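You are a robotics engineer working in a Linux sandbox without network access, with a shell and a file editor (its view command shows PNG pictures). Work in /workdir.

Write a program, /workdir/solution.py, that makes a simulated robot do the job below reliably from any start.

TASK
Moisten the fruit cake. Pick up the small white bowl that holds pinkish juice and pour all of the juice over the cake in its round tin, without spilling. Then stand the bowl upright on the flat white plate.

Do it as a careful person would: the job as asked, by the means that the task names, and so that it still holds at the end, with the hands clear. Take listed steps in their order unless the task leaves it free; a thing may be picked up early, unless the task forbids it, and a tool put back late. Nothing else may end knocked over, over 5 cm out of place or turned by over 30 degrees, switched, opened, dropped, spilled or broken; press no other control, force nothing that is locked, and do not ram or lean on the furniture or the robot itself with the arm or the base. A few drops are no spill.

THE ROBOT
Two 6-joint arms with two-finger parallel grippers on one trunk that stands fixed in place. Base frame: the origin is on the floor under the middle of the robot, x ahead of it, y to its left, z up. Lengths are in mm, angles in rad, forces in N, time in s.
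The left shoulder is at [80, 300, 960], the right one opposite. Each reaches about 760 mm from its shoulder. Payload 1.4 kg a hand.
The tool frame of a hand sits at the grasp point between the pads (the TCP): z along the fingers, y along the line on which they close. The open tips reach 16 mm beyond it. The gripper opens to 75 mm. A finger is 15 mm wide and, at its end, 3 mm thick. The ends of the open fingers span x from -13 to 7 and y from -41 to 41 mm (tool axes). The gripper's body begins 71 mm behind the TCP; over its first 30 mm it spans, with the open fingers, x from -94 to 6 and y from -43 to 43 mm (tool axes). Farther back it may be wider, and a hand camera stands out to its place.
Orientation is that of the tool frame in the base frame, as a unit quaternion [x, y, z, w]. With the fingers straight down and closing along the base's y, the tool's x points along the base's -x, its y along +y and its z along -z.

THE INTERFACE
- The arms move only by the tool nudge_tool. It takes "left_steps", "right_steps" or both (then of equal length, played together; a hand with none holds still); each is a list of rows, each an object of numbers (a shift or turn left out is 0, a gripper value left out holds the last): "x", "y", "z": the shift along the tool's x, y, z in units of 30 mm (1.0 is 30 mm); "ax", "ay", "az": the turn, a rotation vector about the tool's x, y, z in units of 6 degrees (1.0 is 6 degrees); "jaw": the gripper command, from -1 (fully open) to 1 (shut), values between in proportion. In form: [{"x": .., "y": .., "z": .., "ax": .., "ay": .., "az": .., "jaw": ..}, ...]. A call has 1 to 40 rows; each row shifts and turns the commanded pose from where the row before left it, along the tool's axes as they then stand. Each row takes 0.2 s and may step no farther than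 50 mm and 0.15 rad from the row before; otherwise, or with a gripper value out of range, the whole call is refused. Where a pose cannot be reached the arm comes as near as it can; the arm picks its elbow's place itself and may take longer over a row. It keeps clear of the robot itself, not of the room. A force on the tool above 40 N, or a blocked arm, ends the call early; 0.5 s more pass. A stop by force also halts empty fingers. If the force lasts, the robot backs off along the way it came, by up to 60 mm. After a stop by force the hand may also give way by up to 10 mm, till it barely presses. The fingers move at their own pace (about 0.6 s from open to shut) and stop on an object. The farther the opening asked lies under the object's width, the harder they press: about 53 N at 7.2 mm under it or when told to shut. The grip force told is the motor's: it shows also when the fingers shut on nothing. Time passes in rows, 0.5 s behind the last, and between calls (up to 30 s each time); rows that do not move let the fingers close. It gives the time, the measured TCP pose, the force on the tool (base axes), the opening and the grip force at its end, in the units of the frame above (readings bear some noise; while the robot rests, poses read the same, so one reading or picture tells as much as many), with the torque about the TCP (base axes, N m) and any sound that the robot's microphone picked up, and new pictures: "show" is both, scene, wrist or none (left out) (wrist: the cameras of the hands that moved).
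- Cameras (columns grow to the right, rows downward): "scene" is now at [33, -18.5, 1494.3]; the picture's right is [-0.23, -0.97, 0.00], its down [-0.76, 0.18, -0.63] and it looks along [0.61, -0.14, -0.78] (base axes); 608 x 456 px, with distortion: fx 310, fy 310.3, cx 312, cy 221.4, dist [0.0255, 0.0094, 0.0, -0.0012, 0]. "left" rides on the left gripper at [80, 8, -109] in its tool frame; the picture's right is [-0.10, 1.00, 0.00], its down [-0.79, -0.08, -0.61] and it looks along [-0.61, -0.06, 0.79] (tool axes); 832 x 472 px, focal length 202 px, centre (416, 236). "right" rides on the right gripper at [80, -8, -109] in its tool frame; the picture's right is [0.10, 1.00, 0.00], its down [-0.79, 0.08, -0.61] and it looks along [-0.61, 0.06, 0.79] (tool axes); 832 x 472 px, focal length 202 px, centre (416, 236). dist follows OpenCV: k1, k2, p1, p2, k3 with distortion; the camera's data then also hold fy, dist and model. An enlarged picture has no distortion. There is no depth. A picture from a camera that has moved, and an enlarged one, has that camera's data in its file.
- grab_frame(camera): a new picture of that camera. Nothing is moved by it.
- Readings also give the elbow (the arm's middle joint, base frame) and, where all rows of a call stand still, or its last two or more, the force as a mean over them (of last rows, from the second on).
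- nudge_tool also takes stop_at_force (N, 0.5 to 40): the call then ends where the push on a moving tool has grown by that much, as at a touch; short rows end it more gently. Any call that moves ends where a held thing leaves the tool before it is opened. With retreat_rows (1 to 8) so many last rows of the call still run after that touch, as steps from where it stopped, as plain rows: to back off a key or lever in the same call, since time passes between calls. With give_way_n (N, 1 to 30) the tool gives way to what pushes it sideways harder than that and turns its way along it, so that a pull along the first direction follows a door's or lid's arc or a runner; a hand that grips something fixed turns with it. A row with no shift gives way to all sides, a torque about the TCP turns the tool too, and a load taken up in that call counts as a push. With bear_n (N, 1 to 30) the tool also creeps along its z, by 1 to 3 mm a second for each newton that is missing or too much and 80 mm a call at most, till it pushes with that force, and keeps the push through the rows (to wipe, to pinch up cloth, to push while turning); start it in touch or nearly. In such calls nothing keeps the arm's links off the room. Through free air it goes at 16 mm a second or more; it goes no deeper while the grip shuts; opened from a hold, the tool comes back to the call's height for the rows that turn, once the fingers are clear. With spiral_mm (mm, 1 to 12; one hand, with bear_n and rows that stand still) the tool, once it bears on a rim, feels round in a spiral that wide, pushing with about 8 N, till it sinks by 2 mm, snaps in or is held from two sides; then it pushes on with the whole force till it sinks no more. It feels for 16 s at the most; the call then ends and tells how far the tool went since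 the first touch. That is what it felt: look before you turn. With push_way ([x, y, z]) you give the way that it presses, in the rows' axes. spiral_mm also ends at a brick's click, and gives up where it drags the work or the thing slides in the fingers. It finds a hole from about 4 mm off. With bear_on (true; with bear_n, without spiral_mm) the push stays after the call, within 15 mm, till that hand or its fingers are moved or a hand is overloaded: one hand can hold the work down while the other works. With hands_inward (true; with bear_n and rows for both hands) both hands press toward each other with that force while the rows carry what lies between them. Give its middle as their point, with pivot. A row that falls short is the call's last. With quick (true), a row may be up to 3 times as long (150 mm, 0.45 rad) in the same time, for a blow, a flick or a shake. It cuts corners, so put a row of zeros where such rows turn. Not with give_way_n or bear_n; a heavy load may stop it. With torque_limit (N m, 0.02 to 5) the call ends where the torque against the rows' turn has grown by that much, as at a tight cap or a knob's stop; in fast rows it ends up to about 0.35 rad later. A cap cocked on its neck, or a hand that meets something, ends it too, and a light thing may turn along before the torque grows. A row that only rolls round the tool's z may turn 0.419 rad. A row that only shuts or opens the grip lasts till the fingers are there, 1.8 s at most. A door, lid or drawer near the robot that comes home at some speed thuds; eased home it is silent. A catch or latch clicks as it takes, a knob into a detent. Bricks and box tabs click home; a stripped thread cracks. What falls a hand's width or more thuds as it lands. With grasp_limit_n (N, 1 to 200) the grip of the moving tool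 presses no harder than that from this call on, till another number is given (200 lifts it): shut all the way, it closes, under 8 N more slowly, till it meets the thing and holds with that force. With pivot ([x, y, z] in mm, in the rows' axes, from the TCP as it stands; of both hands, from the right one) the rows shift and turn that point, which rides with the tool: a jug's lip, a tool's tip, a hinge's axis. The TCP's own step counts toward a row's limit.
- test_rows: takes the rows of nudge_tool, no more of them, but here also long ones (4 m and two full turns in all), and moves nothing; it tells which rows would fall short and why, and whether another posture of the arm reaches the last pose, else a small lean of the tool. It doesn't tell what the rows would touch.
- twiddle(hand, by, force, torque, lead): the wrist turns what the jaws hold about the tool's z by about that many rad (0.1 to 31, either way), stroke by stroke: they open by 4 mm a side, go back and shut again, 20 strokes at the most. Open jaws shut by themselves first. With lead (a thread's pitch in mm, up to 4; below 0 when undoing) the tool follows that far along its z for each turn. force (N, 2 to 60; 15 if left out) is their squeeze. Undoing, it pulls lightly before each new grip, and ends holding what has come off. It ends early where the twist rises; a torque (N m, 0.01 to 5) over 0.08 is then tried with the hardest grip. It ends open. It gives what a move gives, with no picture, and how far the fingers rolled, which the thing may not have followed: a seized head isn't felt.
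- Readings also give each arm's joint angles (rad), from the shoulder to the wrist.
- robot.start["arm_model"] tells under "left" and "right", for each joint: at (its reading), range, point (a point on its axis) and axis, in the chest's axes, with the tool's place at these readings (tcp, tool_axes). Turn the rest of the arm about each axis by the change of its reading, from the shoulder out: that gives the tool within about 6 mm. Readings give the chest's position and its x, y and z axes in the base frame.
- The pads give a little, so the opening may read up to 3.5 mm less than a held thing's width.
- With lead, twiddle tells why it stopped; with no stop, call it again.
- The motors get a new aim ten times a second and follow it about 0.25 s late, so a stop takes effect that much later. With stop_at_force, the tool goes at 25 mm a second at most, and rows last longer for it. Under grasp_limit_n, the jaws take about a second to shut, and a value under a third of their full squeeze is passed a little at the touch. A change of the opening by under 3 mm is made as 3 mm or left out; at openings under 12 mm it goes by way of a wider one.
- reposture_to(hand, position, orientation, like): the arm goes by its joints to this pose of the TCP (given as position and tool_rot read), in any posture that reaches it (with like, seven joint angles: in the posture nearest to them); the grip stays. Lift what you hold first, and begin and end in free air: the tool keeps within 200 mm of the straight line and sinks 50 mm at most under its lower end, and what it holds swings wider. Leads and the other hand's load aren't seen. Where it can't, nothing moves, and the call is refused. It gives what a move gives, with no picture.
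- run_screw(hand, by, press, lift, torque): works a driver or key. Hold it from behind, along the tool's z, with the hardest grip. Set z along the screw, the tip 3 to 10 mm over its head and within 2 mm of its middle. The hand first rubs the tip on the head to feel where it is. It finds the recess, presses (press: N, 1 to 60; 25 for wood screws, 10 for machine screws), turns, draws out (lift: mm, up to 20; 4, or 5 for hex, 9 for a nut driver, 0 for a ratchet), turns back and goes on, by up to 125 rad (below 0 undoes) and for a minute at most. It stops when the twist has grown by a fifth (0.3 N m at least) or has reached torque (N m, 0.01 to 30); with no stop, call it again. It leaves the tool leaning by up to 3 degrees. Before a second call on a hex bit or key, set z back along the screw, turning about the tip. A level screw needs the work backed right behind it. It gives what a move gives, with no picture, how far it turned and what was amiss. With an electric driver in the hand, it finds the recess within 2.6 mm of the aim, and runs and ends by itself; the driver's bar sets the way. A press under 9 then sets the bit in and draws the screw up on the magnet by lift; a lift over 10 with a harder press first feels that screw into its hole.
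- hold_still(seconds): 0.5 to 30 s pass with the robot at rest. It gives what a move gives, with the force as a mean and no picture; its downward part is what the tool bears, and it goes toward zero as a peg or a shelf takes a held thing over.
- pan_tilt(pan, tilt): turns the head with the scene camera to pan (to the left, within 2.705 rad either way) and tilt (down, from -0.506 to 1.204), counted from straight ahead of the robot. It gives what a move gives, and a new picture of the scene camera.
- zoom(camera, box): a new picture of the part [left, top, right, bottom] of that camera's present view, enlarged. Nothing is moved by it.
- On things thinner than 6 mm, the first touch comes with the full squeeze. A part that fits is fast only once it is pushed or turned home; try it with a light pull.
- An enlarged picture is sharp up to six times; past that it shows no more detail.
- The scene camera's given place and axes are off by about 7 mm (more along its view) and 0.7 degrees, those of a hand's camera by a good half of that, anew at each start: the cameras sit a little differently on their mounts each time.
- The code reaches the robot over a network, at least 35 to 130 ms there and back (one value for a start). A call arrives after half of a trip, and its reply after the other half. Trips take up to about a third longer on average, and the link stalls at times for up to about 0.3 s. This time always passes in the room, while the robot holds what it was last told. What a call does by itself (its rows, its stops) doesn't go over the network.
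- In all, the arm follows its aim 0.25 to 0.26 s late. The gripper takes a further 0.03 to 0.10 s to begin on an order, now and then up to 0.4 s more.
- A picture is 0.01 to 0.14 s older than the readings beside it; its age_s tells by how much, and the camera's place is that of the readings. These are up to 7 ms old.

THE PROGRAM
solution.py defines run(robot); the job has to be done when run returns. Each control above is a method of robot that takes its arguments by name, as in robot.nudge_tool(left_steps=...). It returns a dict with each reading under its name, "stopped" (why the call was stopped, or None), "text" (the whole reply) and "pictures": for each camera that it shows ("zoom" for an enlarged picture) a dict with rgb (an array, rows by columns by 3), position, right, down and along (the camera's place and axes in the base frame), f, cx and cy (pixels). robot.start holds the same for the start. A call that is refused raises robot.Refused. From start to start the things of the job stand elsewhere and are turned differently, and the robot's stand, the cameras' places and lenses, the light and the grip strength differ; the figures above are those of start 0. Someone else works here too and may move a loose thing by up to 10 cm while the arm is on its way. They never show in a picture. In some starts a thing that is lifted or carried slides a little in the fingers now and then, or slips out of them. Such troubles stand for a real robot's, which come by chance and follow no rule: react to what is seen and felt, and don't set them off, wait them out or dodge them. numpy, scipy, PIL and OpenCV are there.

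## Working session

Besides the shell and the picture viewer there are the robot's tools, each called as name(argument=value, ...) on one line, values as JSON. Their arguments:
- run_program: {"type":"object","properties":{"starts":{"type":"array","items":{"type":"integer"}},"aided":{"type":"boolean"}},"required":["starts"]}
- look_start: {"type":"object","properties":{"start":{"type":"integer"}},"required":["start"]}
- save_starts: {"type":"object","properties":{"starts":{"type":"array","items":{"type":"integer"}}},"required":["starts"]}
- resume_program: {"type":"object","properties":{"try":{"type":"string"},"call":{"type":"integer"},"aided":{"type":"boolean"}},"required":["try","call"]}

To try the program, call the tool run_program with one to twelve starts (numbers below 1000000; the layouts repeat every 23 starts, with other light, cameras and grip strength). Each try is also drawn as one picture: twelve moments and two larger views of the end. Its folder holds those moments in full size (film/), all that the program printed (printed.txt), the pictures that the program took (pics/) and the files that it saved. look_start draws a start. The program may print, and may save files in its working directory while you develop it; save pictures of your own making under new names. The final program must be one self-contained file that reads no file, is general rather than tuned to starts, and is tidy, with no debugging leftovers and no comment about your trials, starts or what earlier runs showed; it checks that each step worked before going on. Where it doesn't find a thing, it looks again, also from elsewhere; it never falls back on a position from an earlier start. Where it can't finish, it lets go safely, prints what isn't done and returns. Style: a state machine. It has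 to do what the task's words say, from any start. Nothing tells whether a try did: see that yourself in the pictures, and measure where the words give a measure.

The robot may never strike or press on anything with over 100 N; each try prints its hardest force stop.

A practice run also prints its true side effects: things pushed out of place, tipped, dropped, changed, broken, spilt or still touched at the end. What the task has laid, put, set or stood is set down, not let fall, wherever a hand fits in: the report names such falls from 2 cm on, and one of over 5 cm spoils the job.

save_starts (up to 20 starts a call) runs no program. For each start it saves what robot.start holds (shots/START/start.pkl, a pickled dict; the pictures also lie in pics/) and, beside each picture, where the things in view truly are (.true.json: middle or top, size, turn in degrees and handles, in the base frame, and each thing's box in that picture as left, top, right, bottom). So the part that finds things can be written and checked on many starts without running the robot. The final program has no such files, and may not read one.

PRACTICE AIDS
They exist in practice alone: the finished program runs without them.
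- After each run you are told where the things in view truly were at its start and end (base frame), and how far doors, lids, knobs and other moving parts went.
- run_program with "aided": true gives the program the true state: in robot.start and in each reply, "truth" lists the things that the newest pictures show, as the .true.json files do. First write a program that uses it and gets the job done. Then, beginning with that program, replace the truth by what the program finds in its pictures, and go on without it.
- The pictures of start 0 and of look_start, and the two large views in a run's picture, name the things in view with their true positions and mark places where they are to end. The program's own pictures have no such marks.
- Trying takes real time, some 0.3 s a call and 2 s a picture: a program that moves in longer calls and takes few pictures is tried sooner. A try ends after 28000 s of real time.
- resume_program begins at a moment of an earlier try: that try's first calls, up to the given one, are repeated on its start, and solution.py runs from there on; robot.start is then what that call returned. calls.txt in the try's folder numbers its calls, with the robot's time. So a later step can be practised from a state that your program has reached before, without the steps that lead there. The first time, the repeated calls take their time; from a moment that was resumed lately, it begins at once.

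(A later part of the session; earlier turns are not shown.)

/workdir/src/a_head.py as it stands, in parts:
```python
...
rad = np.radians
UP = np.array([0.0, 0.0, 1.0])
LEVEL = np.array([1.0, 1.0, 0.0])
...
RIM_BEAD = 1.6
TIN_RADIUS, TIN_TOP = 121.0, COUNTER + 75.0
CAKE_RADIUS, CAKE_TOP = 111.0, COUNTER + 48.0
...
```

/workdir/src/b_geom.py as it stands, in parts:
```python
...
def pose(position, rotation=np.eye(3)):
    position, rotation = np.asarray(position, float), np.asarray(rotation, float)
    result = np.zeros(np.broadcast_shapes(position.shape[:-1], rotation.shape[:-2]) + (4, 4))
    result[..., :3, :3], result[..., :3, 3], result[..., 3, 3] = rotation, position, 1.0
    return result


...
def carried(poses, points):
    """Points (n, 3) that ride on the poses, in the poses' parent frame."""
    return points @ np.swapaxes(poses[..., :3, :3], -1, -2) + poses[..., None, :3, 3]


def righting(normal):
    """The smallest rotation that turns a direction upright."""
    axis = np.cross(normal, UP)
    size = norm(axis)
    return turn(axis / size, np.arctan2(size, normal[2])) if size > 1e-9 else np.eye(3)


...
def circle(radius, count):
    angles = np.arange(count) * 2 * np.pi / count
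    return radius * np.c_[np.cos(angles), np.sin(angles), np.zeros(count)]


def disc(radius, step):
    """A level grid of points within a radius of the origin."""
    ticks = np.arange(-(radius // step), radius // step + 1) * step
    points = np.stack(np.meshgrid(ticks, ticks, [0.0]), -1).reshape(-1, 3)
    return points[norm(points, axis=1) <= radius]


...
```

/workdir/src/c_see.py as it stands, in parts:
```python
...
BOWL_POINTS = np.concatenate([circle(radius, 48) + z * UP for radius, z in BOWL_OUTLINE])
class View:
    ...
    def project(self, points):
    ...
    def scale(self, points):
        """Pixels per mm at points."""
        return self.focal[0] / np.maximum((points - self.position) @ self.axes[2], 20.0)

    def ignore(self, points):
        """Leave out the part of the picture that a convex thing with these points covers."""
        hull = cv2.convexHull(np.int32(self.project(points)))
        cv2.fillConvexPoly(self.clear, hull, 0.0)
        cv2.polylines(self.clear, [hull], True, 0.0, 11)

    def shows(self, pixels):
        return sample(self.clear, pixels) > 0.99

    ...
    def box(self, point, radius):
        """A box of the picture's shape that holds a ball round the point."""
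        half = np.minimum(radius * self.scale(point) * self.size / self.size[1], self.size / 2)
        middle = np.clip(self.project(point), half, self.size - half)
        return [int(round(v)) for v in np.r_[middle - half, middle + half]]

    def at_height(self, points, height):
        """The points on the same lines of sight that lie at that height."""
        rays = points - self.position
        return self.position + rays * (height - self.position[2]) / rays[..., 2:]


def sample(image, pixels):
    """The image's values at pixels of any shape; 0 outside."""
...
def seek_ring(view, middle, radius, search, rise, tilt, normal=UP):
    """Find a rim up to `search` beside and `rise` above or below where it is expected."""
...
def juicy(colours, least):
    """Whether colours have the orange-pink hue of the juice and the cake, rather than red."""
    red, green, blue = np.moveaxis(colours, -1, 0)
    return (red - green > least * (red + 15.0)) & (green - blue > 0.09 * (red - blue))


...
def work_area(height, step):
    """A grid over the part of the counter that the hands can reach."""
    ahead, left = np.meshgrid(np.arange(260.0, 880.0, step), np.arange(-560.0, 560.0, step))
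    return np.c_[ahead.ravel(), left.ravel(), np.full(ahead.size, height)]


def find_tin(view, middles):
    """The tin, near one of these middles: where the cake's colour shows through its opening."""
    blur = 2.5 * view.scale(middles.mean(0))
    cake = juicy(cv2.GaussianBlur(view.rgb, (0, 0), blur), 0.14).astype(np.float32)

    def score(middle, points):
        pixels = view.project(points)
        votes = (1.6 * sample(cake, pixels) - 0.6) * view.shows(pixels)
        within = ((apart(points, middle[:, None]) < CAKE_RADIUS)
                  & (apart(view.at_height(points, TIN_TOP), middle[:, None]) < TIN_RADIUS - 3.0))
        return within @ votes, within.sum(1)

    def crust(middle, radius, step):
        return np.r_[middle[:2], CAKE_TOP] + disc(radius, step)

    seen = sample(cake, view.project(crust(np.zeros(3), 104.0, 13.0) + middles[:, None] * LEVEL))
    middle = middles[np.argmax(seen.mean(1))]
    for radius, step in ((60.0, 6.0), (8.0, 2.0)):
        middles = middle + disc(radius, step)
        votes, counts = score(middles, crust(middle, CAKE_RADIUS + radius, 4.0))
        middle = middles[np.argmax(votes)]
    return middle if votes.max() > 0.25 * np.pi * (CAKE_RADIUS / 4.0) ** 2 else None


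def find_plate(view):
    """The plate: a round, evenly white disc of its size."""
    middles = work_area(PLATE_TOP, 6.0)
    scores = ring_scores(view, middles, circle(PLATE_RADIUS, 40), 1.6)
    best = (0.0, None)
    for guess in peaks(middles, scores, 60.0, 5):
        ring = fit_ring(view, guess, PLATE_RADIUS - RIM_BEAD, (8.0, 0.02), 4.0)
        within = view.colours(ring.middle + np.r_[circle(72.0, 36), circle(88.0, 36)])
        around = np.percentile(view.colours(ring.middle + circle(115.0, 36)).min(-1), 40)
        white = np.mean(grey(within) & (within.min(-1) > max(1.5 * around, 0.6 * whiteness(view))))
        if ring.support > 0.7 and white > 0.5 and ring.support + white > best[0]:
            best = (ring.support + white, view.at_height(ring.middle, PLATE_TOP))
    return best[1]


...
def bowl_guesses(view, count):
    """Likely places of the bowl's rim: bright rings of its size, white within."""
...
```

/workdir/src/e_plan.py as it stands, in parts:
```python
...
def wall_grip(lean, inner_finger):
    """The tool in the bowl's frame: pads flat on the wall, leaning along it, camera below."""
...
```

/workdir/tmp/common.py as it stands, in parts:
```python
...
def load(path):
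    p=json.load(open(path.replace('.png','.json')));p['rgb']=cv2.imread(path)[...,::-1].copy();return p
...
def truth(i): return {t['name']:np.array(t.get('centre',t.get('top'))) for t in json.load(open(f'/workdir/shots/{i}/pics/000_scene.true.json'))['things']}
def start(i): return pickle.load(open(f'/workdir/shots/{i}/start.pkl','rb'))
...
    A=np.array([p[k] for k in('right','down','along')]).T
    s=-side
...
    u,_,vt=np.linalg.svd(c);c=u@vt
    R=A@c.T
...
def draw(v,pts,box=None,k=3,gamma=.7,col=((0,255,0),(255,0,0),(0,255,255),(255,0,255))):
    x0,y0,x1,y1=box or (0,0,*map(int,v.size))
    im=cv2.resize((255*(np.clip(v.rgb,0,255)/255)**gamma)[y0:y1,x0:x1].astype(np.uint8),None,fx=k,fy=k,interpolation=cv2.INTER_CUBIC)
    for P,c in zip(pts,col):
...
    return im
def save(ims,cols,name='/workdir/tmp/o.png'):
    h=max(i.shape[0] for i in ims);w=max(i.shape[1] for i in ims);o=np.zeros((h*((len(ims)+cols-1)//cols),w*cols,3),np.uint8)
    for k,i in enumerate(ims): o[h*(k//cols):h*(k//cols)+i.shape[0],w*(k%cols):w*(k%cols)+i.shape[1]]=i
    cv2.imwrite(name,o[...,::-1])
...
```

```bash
    """A bare spot of the counter, between the things, that both hands reach well."""
    shares = np.array([(a, b, 1 - a - b) for a in np.linspace(0, 1, 31)
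                       for b in np.linspace(0, 1 - a, 31)])
    spots = shares @ np.array([layout.bowl, layout.tin, layout.plate])
    spots[:, 2] = COUNTER + BOWL_HEIGHT
    farthest = np.maximum(apart(spots, SHOULDER), apart(spots, SHOULDER * [1, -1, 1]))
    costs = (shortfall(apart(spots, layout.tin) - TIN_RADIUS - BOWL_RADIUS, 25.0, 90.0)
             + shortfall(apart(spots, layout.plate) - PLATE_RADIUS - BOWL_RADIUS, 15.0, 55.0)
             + shortfall(clutter_distance(spots, layout) - BOWL_RADIUS, 5.0, 40.0)
             + (np.maximum(farthest - 580.0, 0) / 70.0) ** 2)
    return spots[np.argmin(costs)] if costs.min() < BARRED else None


def best_plan(arms, layout, poured, former=None):
    """Choose the hand and the grip, and whether that grip also pours. None if nothing serves."""
    spot = relay_spot(layout)
    picks = []
    for arm, finger, lean in product(arms, (1, -1), GRIP_LEANS):
        grip = wall_grip(lean, finger)
        costs = np.array([standing_costs(arm, skewed(grip, skew), layout.bowl, layout)
                          + 8.0 * skew for skew in GRIP_SKEWS])
        skew, yaw = np.unravel_index(np.argmin(costs), costs.shape)
        cost = costs.min() + (lean - rad(46)) ** 2
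        if former and grip[1, 2] * former.grip[1, 2] < 0:
            cost += 1.0
        picks.append(Plan(arm, grip, GRIP_SKEWS[skew], YAWS[yaw], False, cost))
    best = None
    for pick in sorted(picks, key=lambda plan: plan.cost):
        limit = best.cost if best else BARRED
        if pick.cost >= limit:
            break
        relay = BARRED
        if spot is not None:
            relay = RELAY_COST + best_standing(pick.arm, pick.grip, spot, layout)[0]
        finish = min(relay, best_on_plate(pick.arm, pick.grip, layout)[0])
        if not poured and pick.cost + finish < limit:
            finish += best_pour(pick.arm, pick.grip, layout)[0]
            pick.pours = finish < relay + 1.0
            finish = min(finish, relay + 1.0)
        pick.cost += finish
        best = pick if pick.cost < limit else best
    return best


def drawn_back(tool, up, back):
    """The tool raised, and drawn back against the way that it points."""
    return shifted(tool, up * UP - back * unit(tool[:3, 2] * LEVEL))


def reachable_near(arm, tool, layout, opening):
    """The tool pose, shifted sideways as far as the arm asks for it."""
    shifts = disc(72.0, 12.0)
    tools = shifted(tool, shifts)
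    return tools[np.argmin(hand_cost(arm, tools, layout, opening) + (shifts**2).sum(1) / 40.0**2)]


def climb(arm, grip, bowl, layout):
    """Bowl poses from `bowl` up to the carrying height, drawing in where the arm or tin asks."""
    sideways = disc(9.0, 3.0)
    path = [bowl]
    while path[-1][2, 3] < CARRY_HEIGHT - 0.5:
        bowls = shifted(path[-1], sideways + UP * min(10.0, CARRY_HEIGHT - path[-1][2, 3]))
        costs = (hand_cost(arm, bowls @ grip, layout) + 0.01 * (sideways**2).sum(1)
                 + shortfall(gap(bowls, BOWL_BALLS, layout.solids()[:1]), 4.0, 28.0))
        path.append(bowls[np.argmin(costs)])
    return np.array(path)


def sweep(arm, first, last):
    """Poses from one to another, going round the shoulder."""
    ends = np.array([first, last])
    x, y, heights = (ends[:, :3, 3] - arm.origin).T
    angles = np.arctan2(y, x)
    local = turn(UP, -angles) @ ends[:, :3, :3]
    share = np.linspace(0, 1, 25)
    angle, radius, height = interpolate(share, [0, 1], np.c_[angles, np.hypot(x, y), heights]).T
    return pose(arm.origin + np.c_[radius * np.cos(angle), radius * np.sin(angle), height],
                turn(UP, angle) @ turn(rotation_vector(local[1] @ local[0].T), share) @ local[0])


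def hidden_share(arm, tools, eye, points):
    """For each tool pose, the share of its points that the arm hides from an eye."""
    elbow, wrist = arm_points(arm.origin, arm.joints(tools)[0])
    links = [elbow + share * (wrist - elbow) for share in np.linspace(0, 1, 7)]
    links.append(carried(tools, np.array([[-105.0, 0.0, -166.0]]))[:, 0])
    balls = hand_balls(arm, BOWL_WALL)
    middles = np.concatenate([np.stack(links, 1), carried(tools, balls[:, :3])], 1) - eye
    radii = np.r_[np.full(len(links), 62.0), balls[:, 3] + 14.0]
    off = norm(np.cross(middles[:, None], unit(points - eye)[:, :, None]), axis=-1)
    return (off < radii).any(-1).mean(-1)


def best_showing(arm, grip, bowl, layout, eye):
    """A pose near `bowl` in which the eye sees the bowl's bottom past the arm, or None."""
    options = []
    for shift, yaw in product(disc(90.0, 45.0), rad(np.arange(-75, 76, 15))):
        position = bowl[:3, 3] + shift + 12.0 * UP
        sight = unit(eye - position)
        tipped = turn(unit(np.cross(UP, sight)), max(tilt_of(sight) - rad(30), 0.0))
        options.append((pose(position, tipped @ turn(UP, yaw) @ bowl[:3, :3]),
                        (shift @ shift) / 150.0**2 + 0.2 * yaw**2))
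    bowls, costs = (np.array(column) for column in zip(*options))
    bottom = np.r_[circle(30.0, 8) - 35.0 * UP, circle(BOWL_RADIUS, 8)]
    costs = (costs + hand_cost(arm, bowls @ grip, layout, least=20.0)
             + 6 * hidden_share(arm, bowls @ grip, eye, carried(bowls, bottom)))
    for k in np.argsort(costs)[:10]:
        way = sweep(arm, bowl, bowls[k]) @ grip
        if costs[k] < 5.0 and hand_cost(arm, way, layout, least=15.0).max() < BARRED:
            return bowls[k]
    return None
EOF
cat > tmp/common.py <<'EOF'
import json,time,pickle,sys,glob,os
exec(''.join(open(n).read() for n in sorted(glob.glob('/workdir/src/[a-f]_*.py'))))
np.set_printoptions(precision=1,suppress=True,linewidth=200)
def load(path):
    p=json.load(open(path.replace('.png','.json')));p['rgb']=cv2.imread(path)[...,::-1].copy();return p
def V(p,c=np.eye(4)): return View(load(p) if isinstance(p,str) else p,'x',c)
def truth(i): return {t['name']:np.array(t.get('centre',t.get('top'))) for t in json.load(open(f'/workdir/shots/{i}/pics/000_scene.true.json'))['things']}
def start(i): return pickle.load(open(f'/workdir/shots/{i}/start.pkl','rb'))
def tool_of(p,side=-1):
    A=np.array([p[k] for k in('right','down','along')]).T
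    s=-side
    c=np.array([[0.10*s,1.00,0.0],[-0.79,0.08*s,-0.61],[-0.61,0.06*s,0.79]]).T
    u,_,vt=np.linalg.svd(c);c=u@vt
    R=A@c.T
    return pose(np.array(p['position'])-R@[80,8*side,-109],R)
def draw(v,pts,box=None,k=3,gamma=.7,col=((0,255,0),(255,0,0),(0,255,255),(255,0,255))):
    x0,y0,x1,y1=box or (0,0,*map(int,v.size))
    im=cv2.resize((255*(np.clip(v.rgb,0,255)/255)**gamma)[y0:y1,x0:x1].astype(np.uint8),None,fx=k,fy=k,interpolation=cv2.INTER_CUBIC)
    for P,c in zip(pts,col):
        for p in np.clip(P,-1e4,1e4): cv2.circle(im,(int(round((p[0]-x0+.5)*k-.5)),int(round((p[1]-y0+.5)*k-.5))),1,c,-1)
    return im
def save(ims,cols,name='/workdir/tmp/o.png'):
    h=max(i.shape[0] for i in ims);w=max(i.shape[1] for i in ims);o=np.zeros((h*((len(ims)+cols-1)//cols),w*cols,3),np.uint8)
    for k,i in enumerate(ims): o[h*(k//cols):h*(k//cols)+i.shape[0],w*(k%cols):w*(k%cols)+i.shape[1]]=i
    cv2.imwrite(name,o[...,::-1])
class FakeRobot:
    def __init__(s,i): s.start=start(i)
EOF
cat > tmp/t5.py <<'EOF'
exec(open('tmp/common.py').read())
P='runs/006_start0/pics/'
ims=[]
g=wall_grip(rad(50),-1)@pose([5,0,5])
for n in('010','012','015','021','030','034','037'):
    p=load(P+n+'_right.png');v=V(p);t0=time.time();T=tool_of(p)
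    g2,s=fit_held_bowl(v,T,g)
    d=np.linalg.inv(g)@g2
    b=T@np.linalg.inv(g2)
    print(n,d[:3,3],np.degrees(Rotation.from_matrix(d[:3,:3]).as_rotvec()),s,time.time()-t0,'bowl',b[:3,3],np.degrees(tilt_of(b[:3,2])))
    L=[v.project(carried(b,bowl_silhouette(v,b)))]
    c=pose([0,0,-17])
    if n in('015','034'):
        v=V(p,c);v.ignore(carried(c@b,BOWL_POINTS));t0=time.time()
        tin=find_tin(v,np.array([600,-200,TIN_TOP])+disc(130,13));print(' tin',tin,time.time()-t0,truth(0)['cake tin'])
        L.append(v.project(tin+circle(TIN_RADIUS,100)))
    if n in('037',):
        v=V(p,c);v.ignore(carried(c@b,BOWL_POINTS));t0=time.time()
        r=seek_ring(v,np.array([450,100,PLATE_TOP]),PLATE_RADIUS-RIM_BEAD,120,18,.05);print(' plate',r,time.time()-t0,truth(0)['side plate'])
        L.append(v.project(r.middle+circle(PLATE_RADIUS,100)@righting(r.normal)))
    ims.append(draw(v,L,(150,0,600,290),1.5))
save(ims[1:],3)
for i in range(40):
    T=truth(i);v=V(start(i)['pictures']['scene']);t0=time.time()
    tin=find_tin(v,work_area(TIN_TOP,12.));t1=time.time();pl=find_plate(v);g=bowl_guesses(v,3)
    f=lambda r,n:None if r is None else f"{(r-T[n])[:2]}"
    print(i,'tin',f(tin,'cake tin'),'plate',f(pl,'side plate'),'bowl',f(v.at_height(g[0],947.5),'small bowl'),round(t1-t0,1))
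EOF
python3 tmp/t5.py
```

```text
010 [ 8.1 -0.2  2.1] [-0.6  6.  -2.8] 0.83 0.7587862014770508 bowl [481.3 -18.6 964.9] 7.599379227732284
012 [6.8 0.3 2.1] [-0.1  6.  -3.3] 0.91 0.8057239055633545 bowl [475.2 -22.8 966.1] 4.689095156915602
015 [ 6.  -2.2  4.5] [-1.   4.9 -5.1] 0.87 0.7945804595947266 bowl [ 558.7 -216.9 1052.4] 5.787468542049218
 tin [ 579. -286.  975.] 0.22382831573486328 [ 567. -279.  937.]
021 [ 7.3 -3.9  0.8] [-0.9  7.2 -4.2] 0.91 0.788860559463501 bowl [ 564.2 -254.9 1047.6] 56.78806565526312
030 [ 6.6 -3.2 -0. ] [-1.5  7.  -4.8] 0.91 0.7988662719726562 bowl [ 566.6 -301.8 1055.9] 104.27777832877845
034 [ 5.7 -2.3  3.7] [-1.3  5.1 -4.7] 0.84 0.8721175193786621 bowl [ 560.1 -220.2 1059.2] 6.523241640345368
 tin [ 599. -274.  975.] 0.21770095825195312 [ 567. -279.  937.]
037 [ 9.  -2.8 -0.4] [-0.3  4.2 -6. ] 0.84 0.7862160205841064 bowl [420.1 159.7 985.7] 6.779643918650816
 plate Ring(middle=array([422.2, 169.2, 921.7]), normal=array([-0., -0.,  1.]), support=np.float64(0.922077922077922)) 0.6377851963043213 [427. 159. 910.]
0 tin [13. -7.] plate [-2.7 -3.5] bowl [-2.  -2.3] 0.2
1 tin [30. -7.] plate [ 5.6 -0.5] bowl [12.5 -0.7] 0.3
2 tin [19.  4.] plate None bowl [9.  7.5] 0.3
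3 tin [6. 4.] plate [-3.7  7.5] bowl [-6.9  7.8] 0.2
4 tin [ 23. -15.] plate [-1.8 -5.9] bowl [ 0.6 -5.5] 0.3
5 tin [29.  4.] plate [6.1 5.7] bowl [9.8 6.9] 0.3
6 tin [10. -5.] plate [-3.9  3.8] bowl [-5.1  3.1] 0.2
7 tin [ -7. -20.] plate [-17.8 -10.9] bowl [-18.5 -11.1] 0.3
8 tin [24.  1.] plate [ 7.7 12.6] bowl [12.  10.1] 0.3
9 tin [ 28. -30.] plate [  4.7 -18.9] bowl [  8.9 -22.8] 0.2
10 tin [20. -5.] plate [-2.2  6.6] bowl [1.7 3.9] 0.3
11 tin [18. -5.] plate [5.8 8.6] bowl [9.3 6.7] 0.3
12 tin [14.  3.] plate [-5.6 10.1] bowl [-3.4  9.3] 0.3
13 tin [16. -9.] plate [-2.2  3. ] bowl [-1.2  0.2] 0.3
14 tin [9. 3.] plate [3.1 4.8] bowl [-1.2  3.7] 0.3
15 tin [ 35. -21.] plate [12.5 -9.9] bowl [ 14.2 -11.3] 0.3
16 tin [-4. -1.] plate [-13.2   6.3] bowl [-15.9   5.1] 0.3
17 tin [13. 16.] plate [-2.6 19. ] bowl [-2.9 19.1] 0.3
18 tin [4. 5.] plate [-3.3  3.8] bowl [-7.8  6. ] 0.3
19 tin [26. -7.] plate [10.1  1.1] bowl [14.9  1.7] 0.3
20 tin [12. -5.] plate [-0.5 -0. ] bowl [ 3.  -0.4] 0.3
21 tin [23. -6.] plate [ 3.1 -4.7] bowl [ 6.  -2.4] 0.2
22 tin [ 19. -10.] plate [ 2.9 -1.6] bowl [ 7.3 -0.5] 0.2
23 tin [ 3. -7.] plate [0.1 1.1] bowl [-4.1 -1.2] 0.2
24 tin [22.  5.] plate [1.4 6.2] bowl [4.7 6.3] 0.3
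25 tin [ 25. -24.] plate None bowl [ 14.1 -11.9] 0.3
26 tin [ 16. -20.] plate [  4.9 -15.4] bowl [  4.8 -14. ] 0.3
27 tin [ 9. -3.] plate [-5.6 -7.3] bowl [-6.8 -2.1] 0.4
28 tin [21. -4.] plate [ 3.6 -2.4] bowl [ 3.5 -1.6] 0.3
29 tin [10. -3.] plate [-3.3 -4.5] bowl [-3.4 -2.8] 0.2
30 tin [ 9. -2.] plate [-1.9  0.4] bowl [-3.1  2. ] 0.3
31 tin [-4. -5.] plate [-14.5  -6.4] bowl [-17.7  -3.6] 0.2
32 tin [28. -8.] plate [12.2  3.6] bowl [13.7 -2.6] 0.3
33 tin [ 20. -15.] plate [5.6 0.3] bowl [16.  -5.1] 0.3
34 tin [ 18. -11.] plate [18.6  2.5] bowl [17.9 -1. ] 0.3
35 tin [ 0. -3.] plate [-9.2 -0.8] bowl [-13.1  -2.1] 0.3
36 tin [16.  1.] plate [-2.9 -4.5] bowl [-2.5 -1.2] 0.3
37 tin [ 23. -13.] plate [ 1.1 -3.4] bowl [ 8.8 -3.7] 0.3
38 tin [23. -7.] plate [5.7 2.8] bowl [8.5 1.7] 0.3
39 tin [10.  3.] plate [ 4.  12.5] bowl [-1.1  8.5] 0.3
```

View /workdir/tmp/o.png

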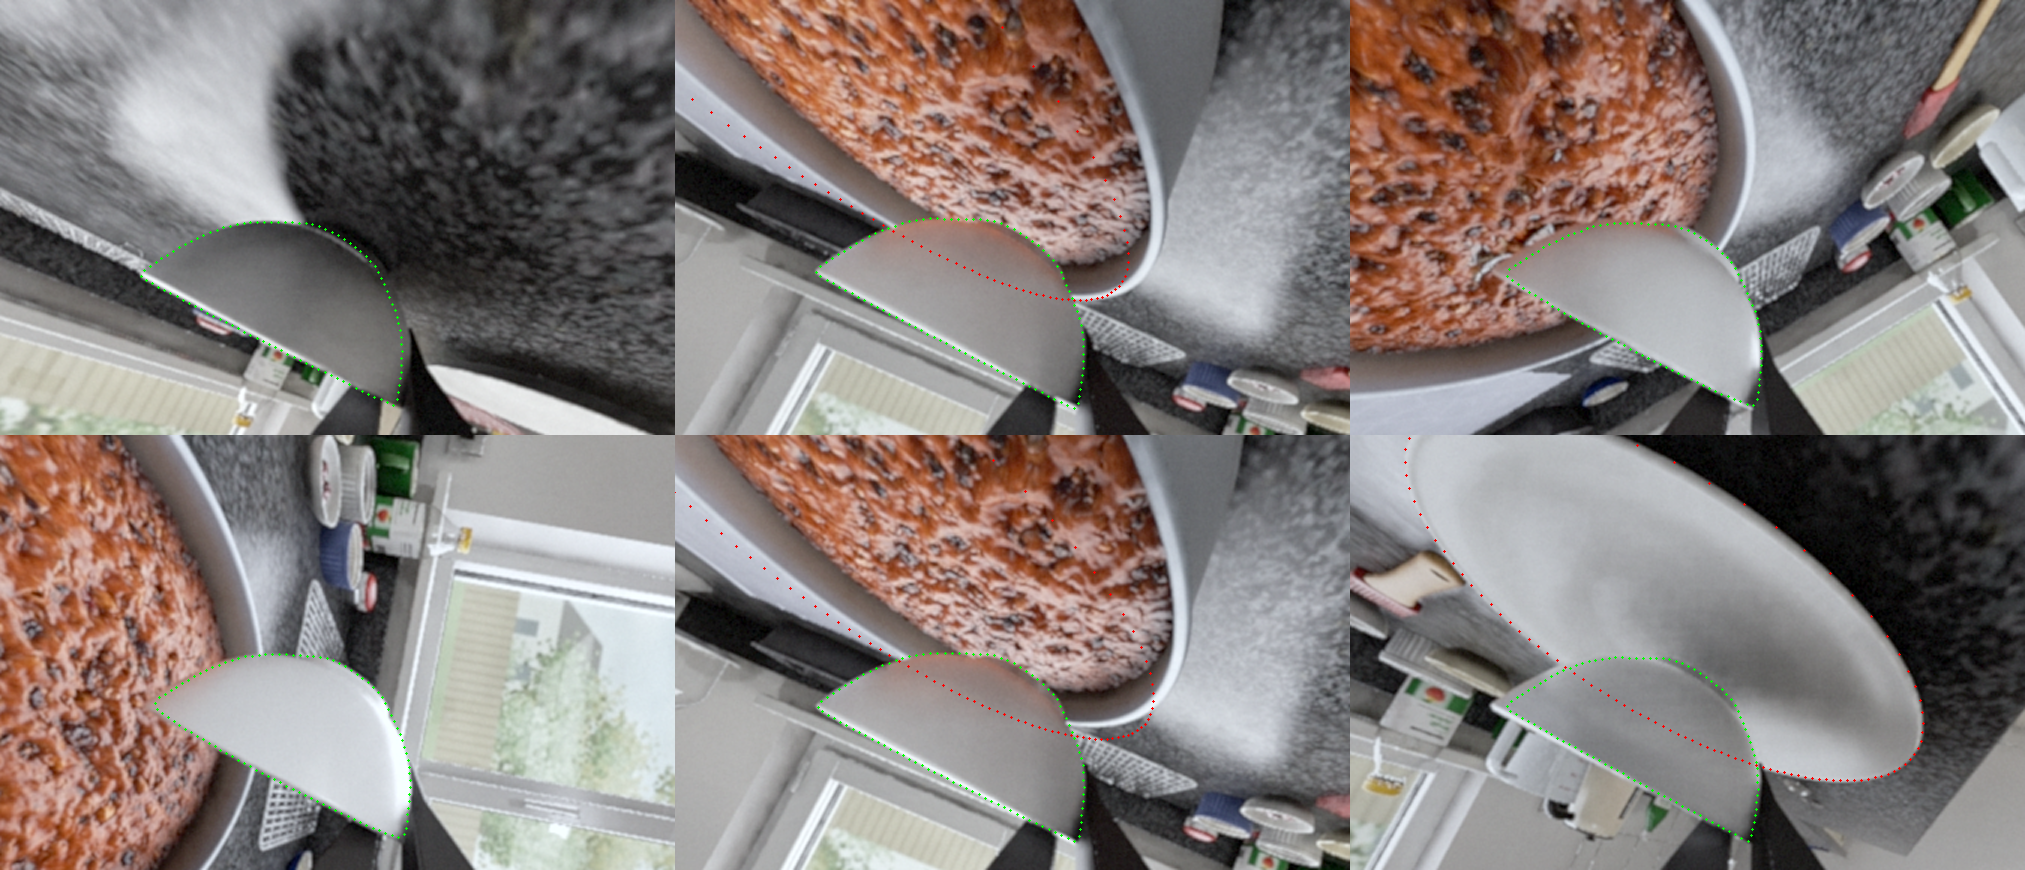

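```bash
cd /workdir && python3 - <<'EOF'
import re
s=open('src/c_see.py').read()
a=s.index('def find_tin(');b=s.index('def find_plate(')
s=s[:a]+'''def find_tin(view, middles, rise, tilt):
    """The tin, near one of these middles: a bright rim round the colour of the cake."""
    blur = 2.5 * view.scale(middles.mean(0))
    cake = juicy(cv2.GaussianBlur(view.rgb, (0, 0), blur), 0.14).astype(np.float32)
    pixels = view.project(middles[:, None] + disc(CAKE_RADIUS, 12.0) - (TIN_TOP - CAKE_TOP) * UP)
    votes = ((1.3 * sample(cake, pixels) - 0.3) * view.shows(pixels)).mean(1)
    if votes.max() < 0.15:
        return None
    ring = seek_ring(view, middles[np.argmax(votes)], TIN_RADIUS - RIM_BEAD, 60.0, rise, tilt)
    return ring if ring.support > 0.5 else None


'''+s[b:]
open('src/c_see.py','w').write(s)
EOF
cat > tmp/t5.py <<'EOF'
exec(open('tmp/common.py').read())
P='runs/006_start0/pics/'
ims=[]
g=wall_grip(rad(50),-1)@pose([11,0,7])
for n in('015','021','034'):
    p=load(P+n+'_right.png');T=tool_of(p);b=T@inv(g);c=pose([0,0,-17])
    v=V(p,c);v.ignore(carried(c@b,BOWL_POINTS));t0=time.time()
    r=find_tin(v,np.array([600,-200,TIN_TOP])+disc(130,13),12,.05);print(' tin',r,time.time()-t0,truth(0)['cake tin'])
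    ims.append(draw(v,[v.project(r.middle+circle(TIN_RADIUS,100)@righting(r.normal))],(0,0,600,400),1))
for i in range(40):
    T=truth(i);v=V(start(i)['pictures']['scene']);t0=time.time()
    r=find_tin(v,work_area(TIN_TOP,12.),0,.01);t1=time.time();g=bowl_guesses(v,3)
    f=lambda r,n:None if r is None else (r-T[n])[:2]
    e=f(v.at_height(g[0],947.5),'small bowl')
    print(i,'tin',r and (f(v.at_height(r.middle,TIN_TOP),'cake tin')-e,round(r.support,2),round(r.middle[2])),round(t1-t0,1))
    if i in(1,9,33) and r:
        x=v.box(r.middle,150);ims.append(draw(v,[v.project(r.middle+circle(TIN_RADIUS,100)@righting(r.normal))],x,3))
save(ims,3)
EOF
python3 tmp/t5.py
```

```text
 tin Ring(middle=array([ 556.8, -280.1,  980.3]), normal=array([-0.,  0.,  1.]), support=np.float64(0.7777777777777777)) 0.7568254470825195 [ 567. -279.  937.]
 tin None 0.8381941318511963 [ 567. -279.  937.]Traceback (most recent call last):
  File "/workdir/tmp/t5.py", line 9, in <module>
    ims.append(draw(v,[v.project(r.middle+circle(TIN_RADIUS,100)@righting(r.normal))],(0,0,600,400),1))
                                 ^^^^^^^^
AttributeError: 'NoneType' object has no attribute 'middle'
```

View /workdir/tmp/o.png

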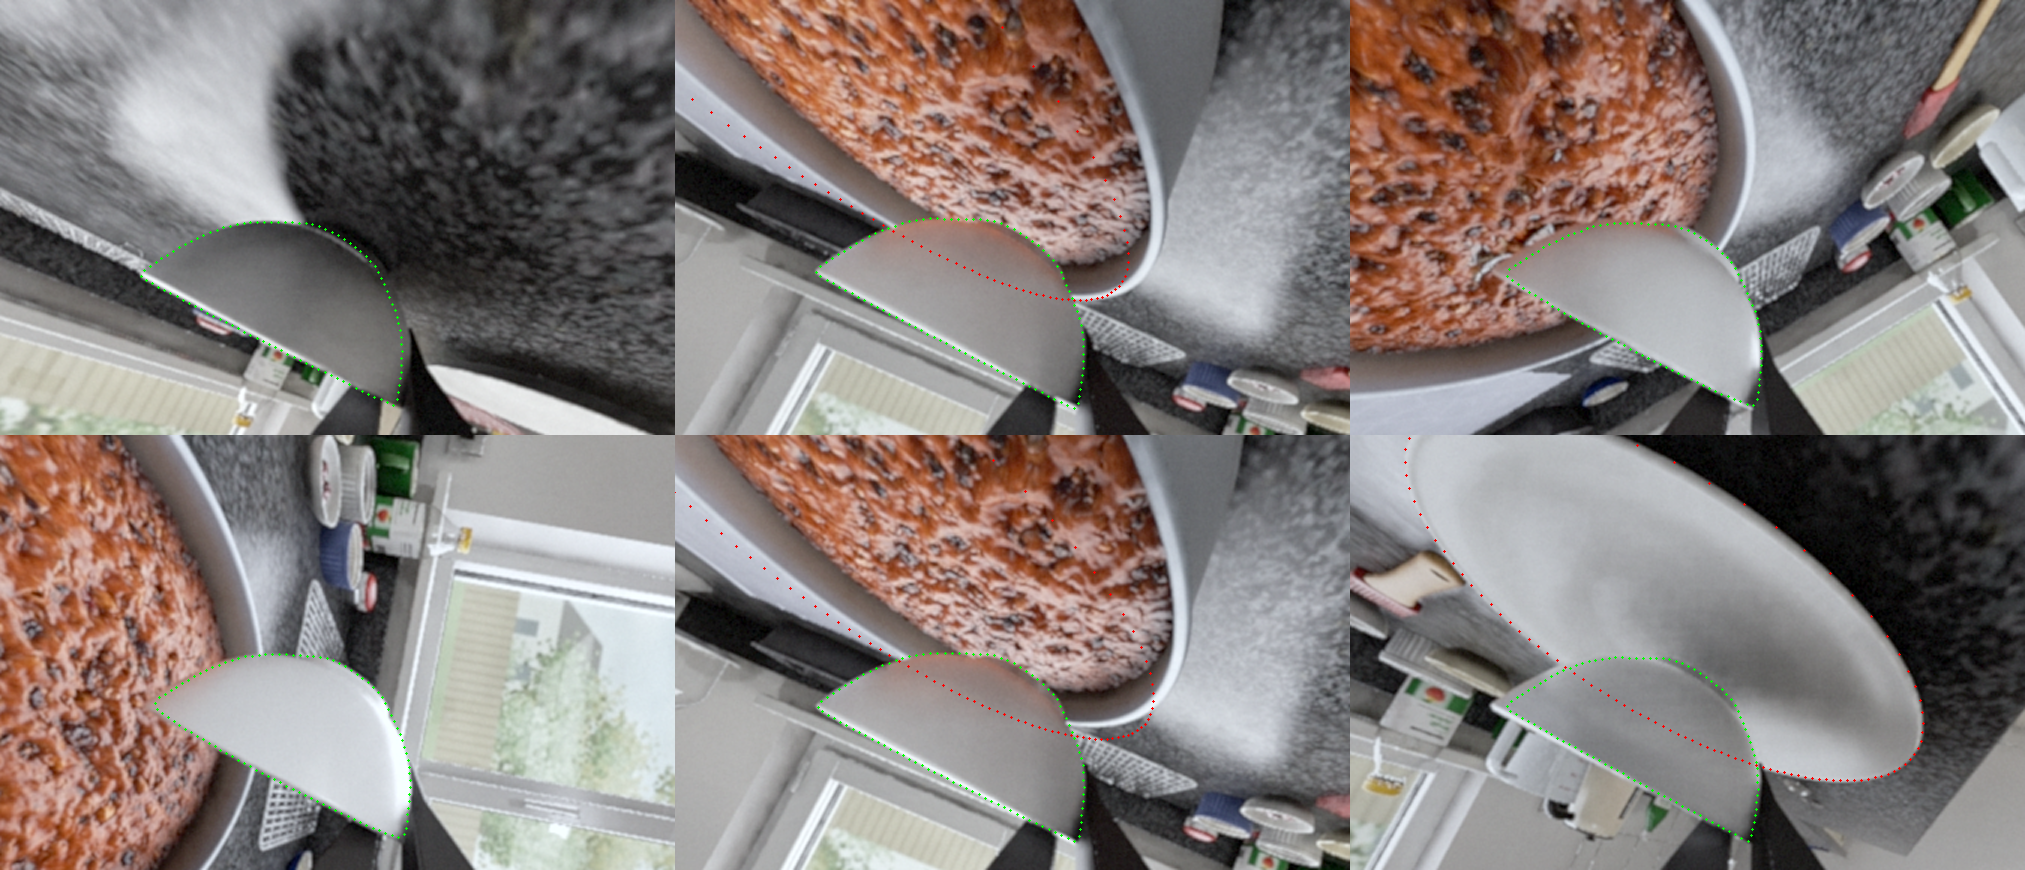

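```bash
cd /workdir && cat > tmp/t7.py <<'EOF'
exec(open('tmp/common.py').read())
ims=[]
for i in (0,1,4,9,15,33):
    T=truth(i);v=V(start(i)['pictures']['scene'])
    g=bowl_guesses(v,1);e=(v.at_height(g[0],947.5)-T['small bowl'])*LEVEL
    t=np.r_[T['cake tin'][:2],TIN_TOP]+e
    x=v.box(t,140)
    ims.append(draw(v,[v.project(t+circle(TIN_RADIUS,60)),v.project(t+circle(CAKE_RADIUS,60)-27*UP)],x,4))
    m=juicy(cv2.GaussianBlur(v.rgb,(0,0),1.0),.14);v.rgb=np.repeat(m[...,None]*200.,3,2)
    ims.append(draw(v,[v.project(t+circle(TIN_RADIUS,60)),v.project(t+circle(CAKE_RADIUS,60)-27*UP)],x,4))
save(ims,4)
EOF
python3 tmp/t7.py
```

```text
(no output)
```

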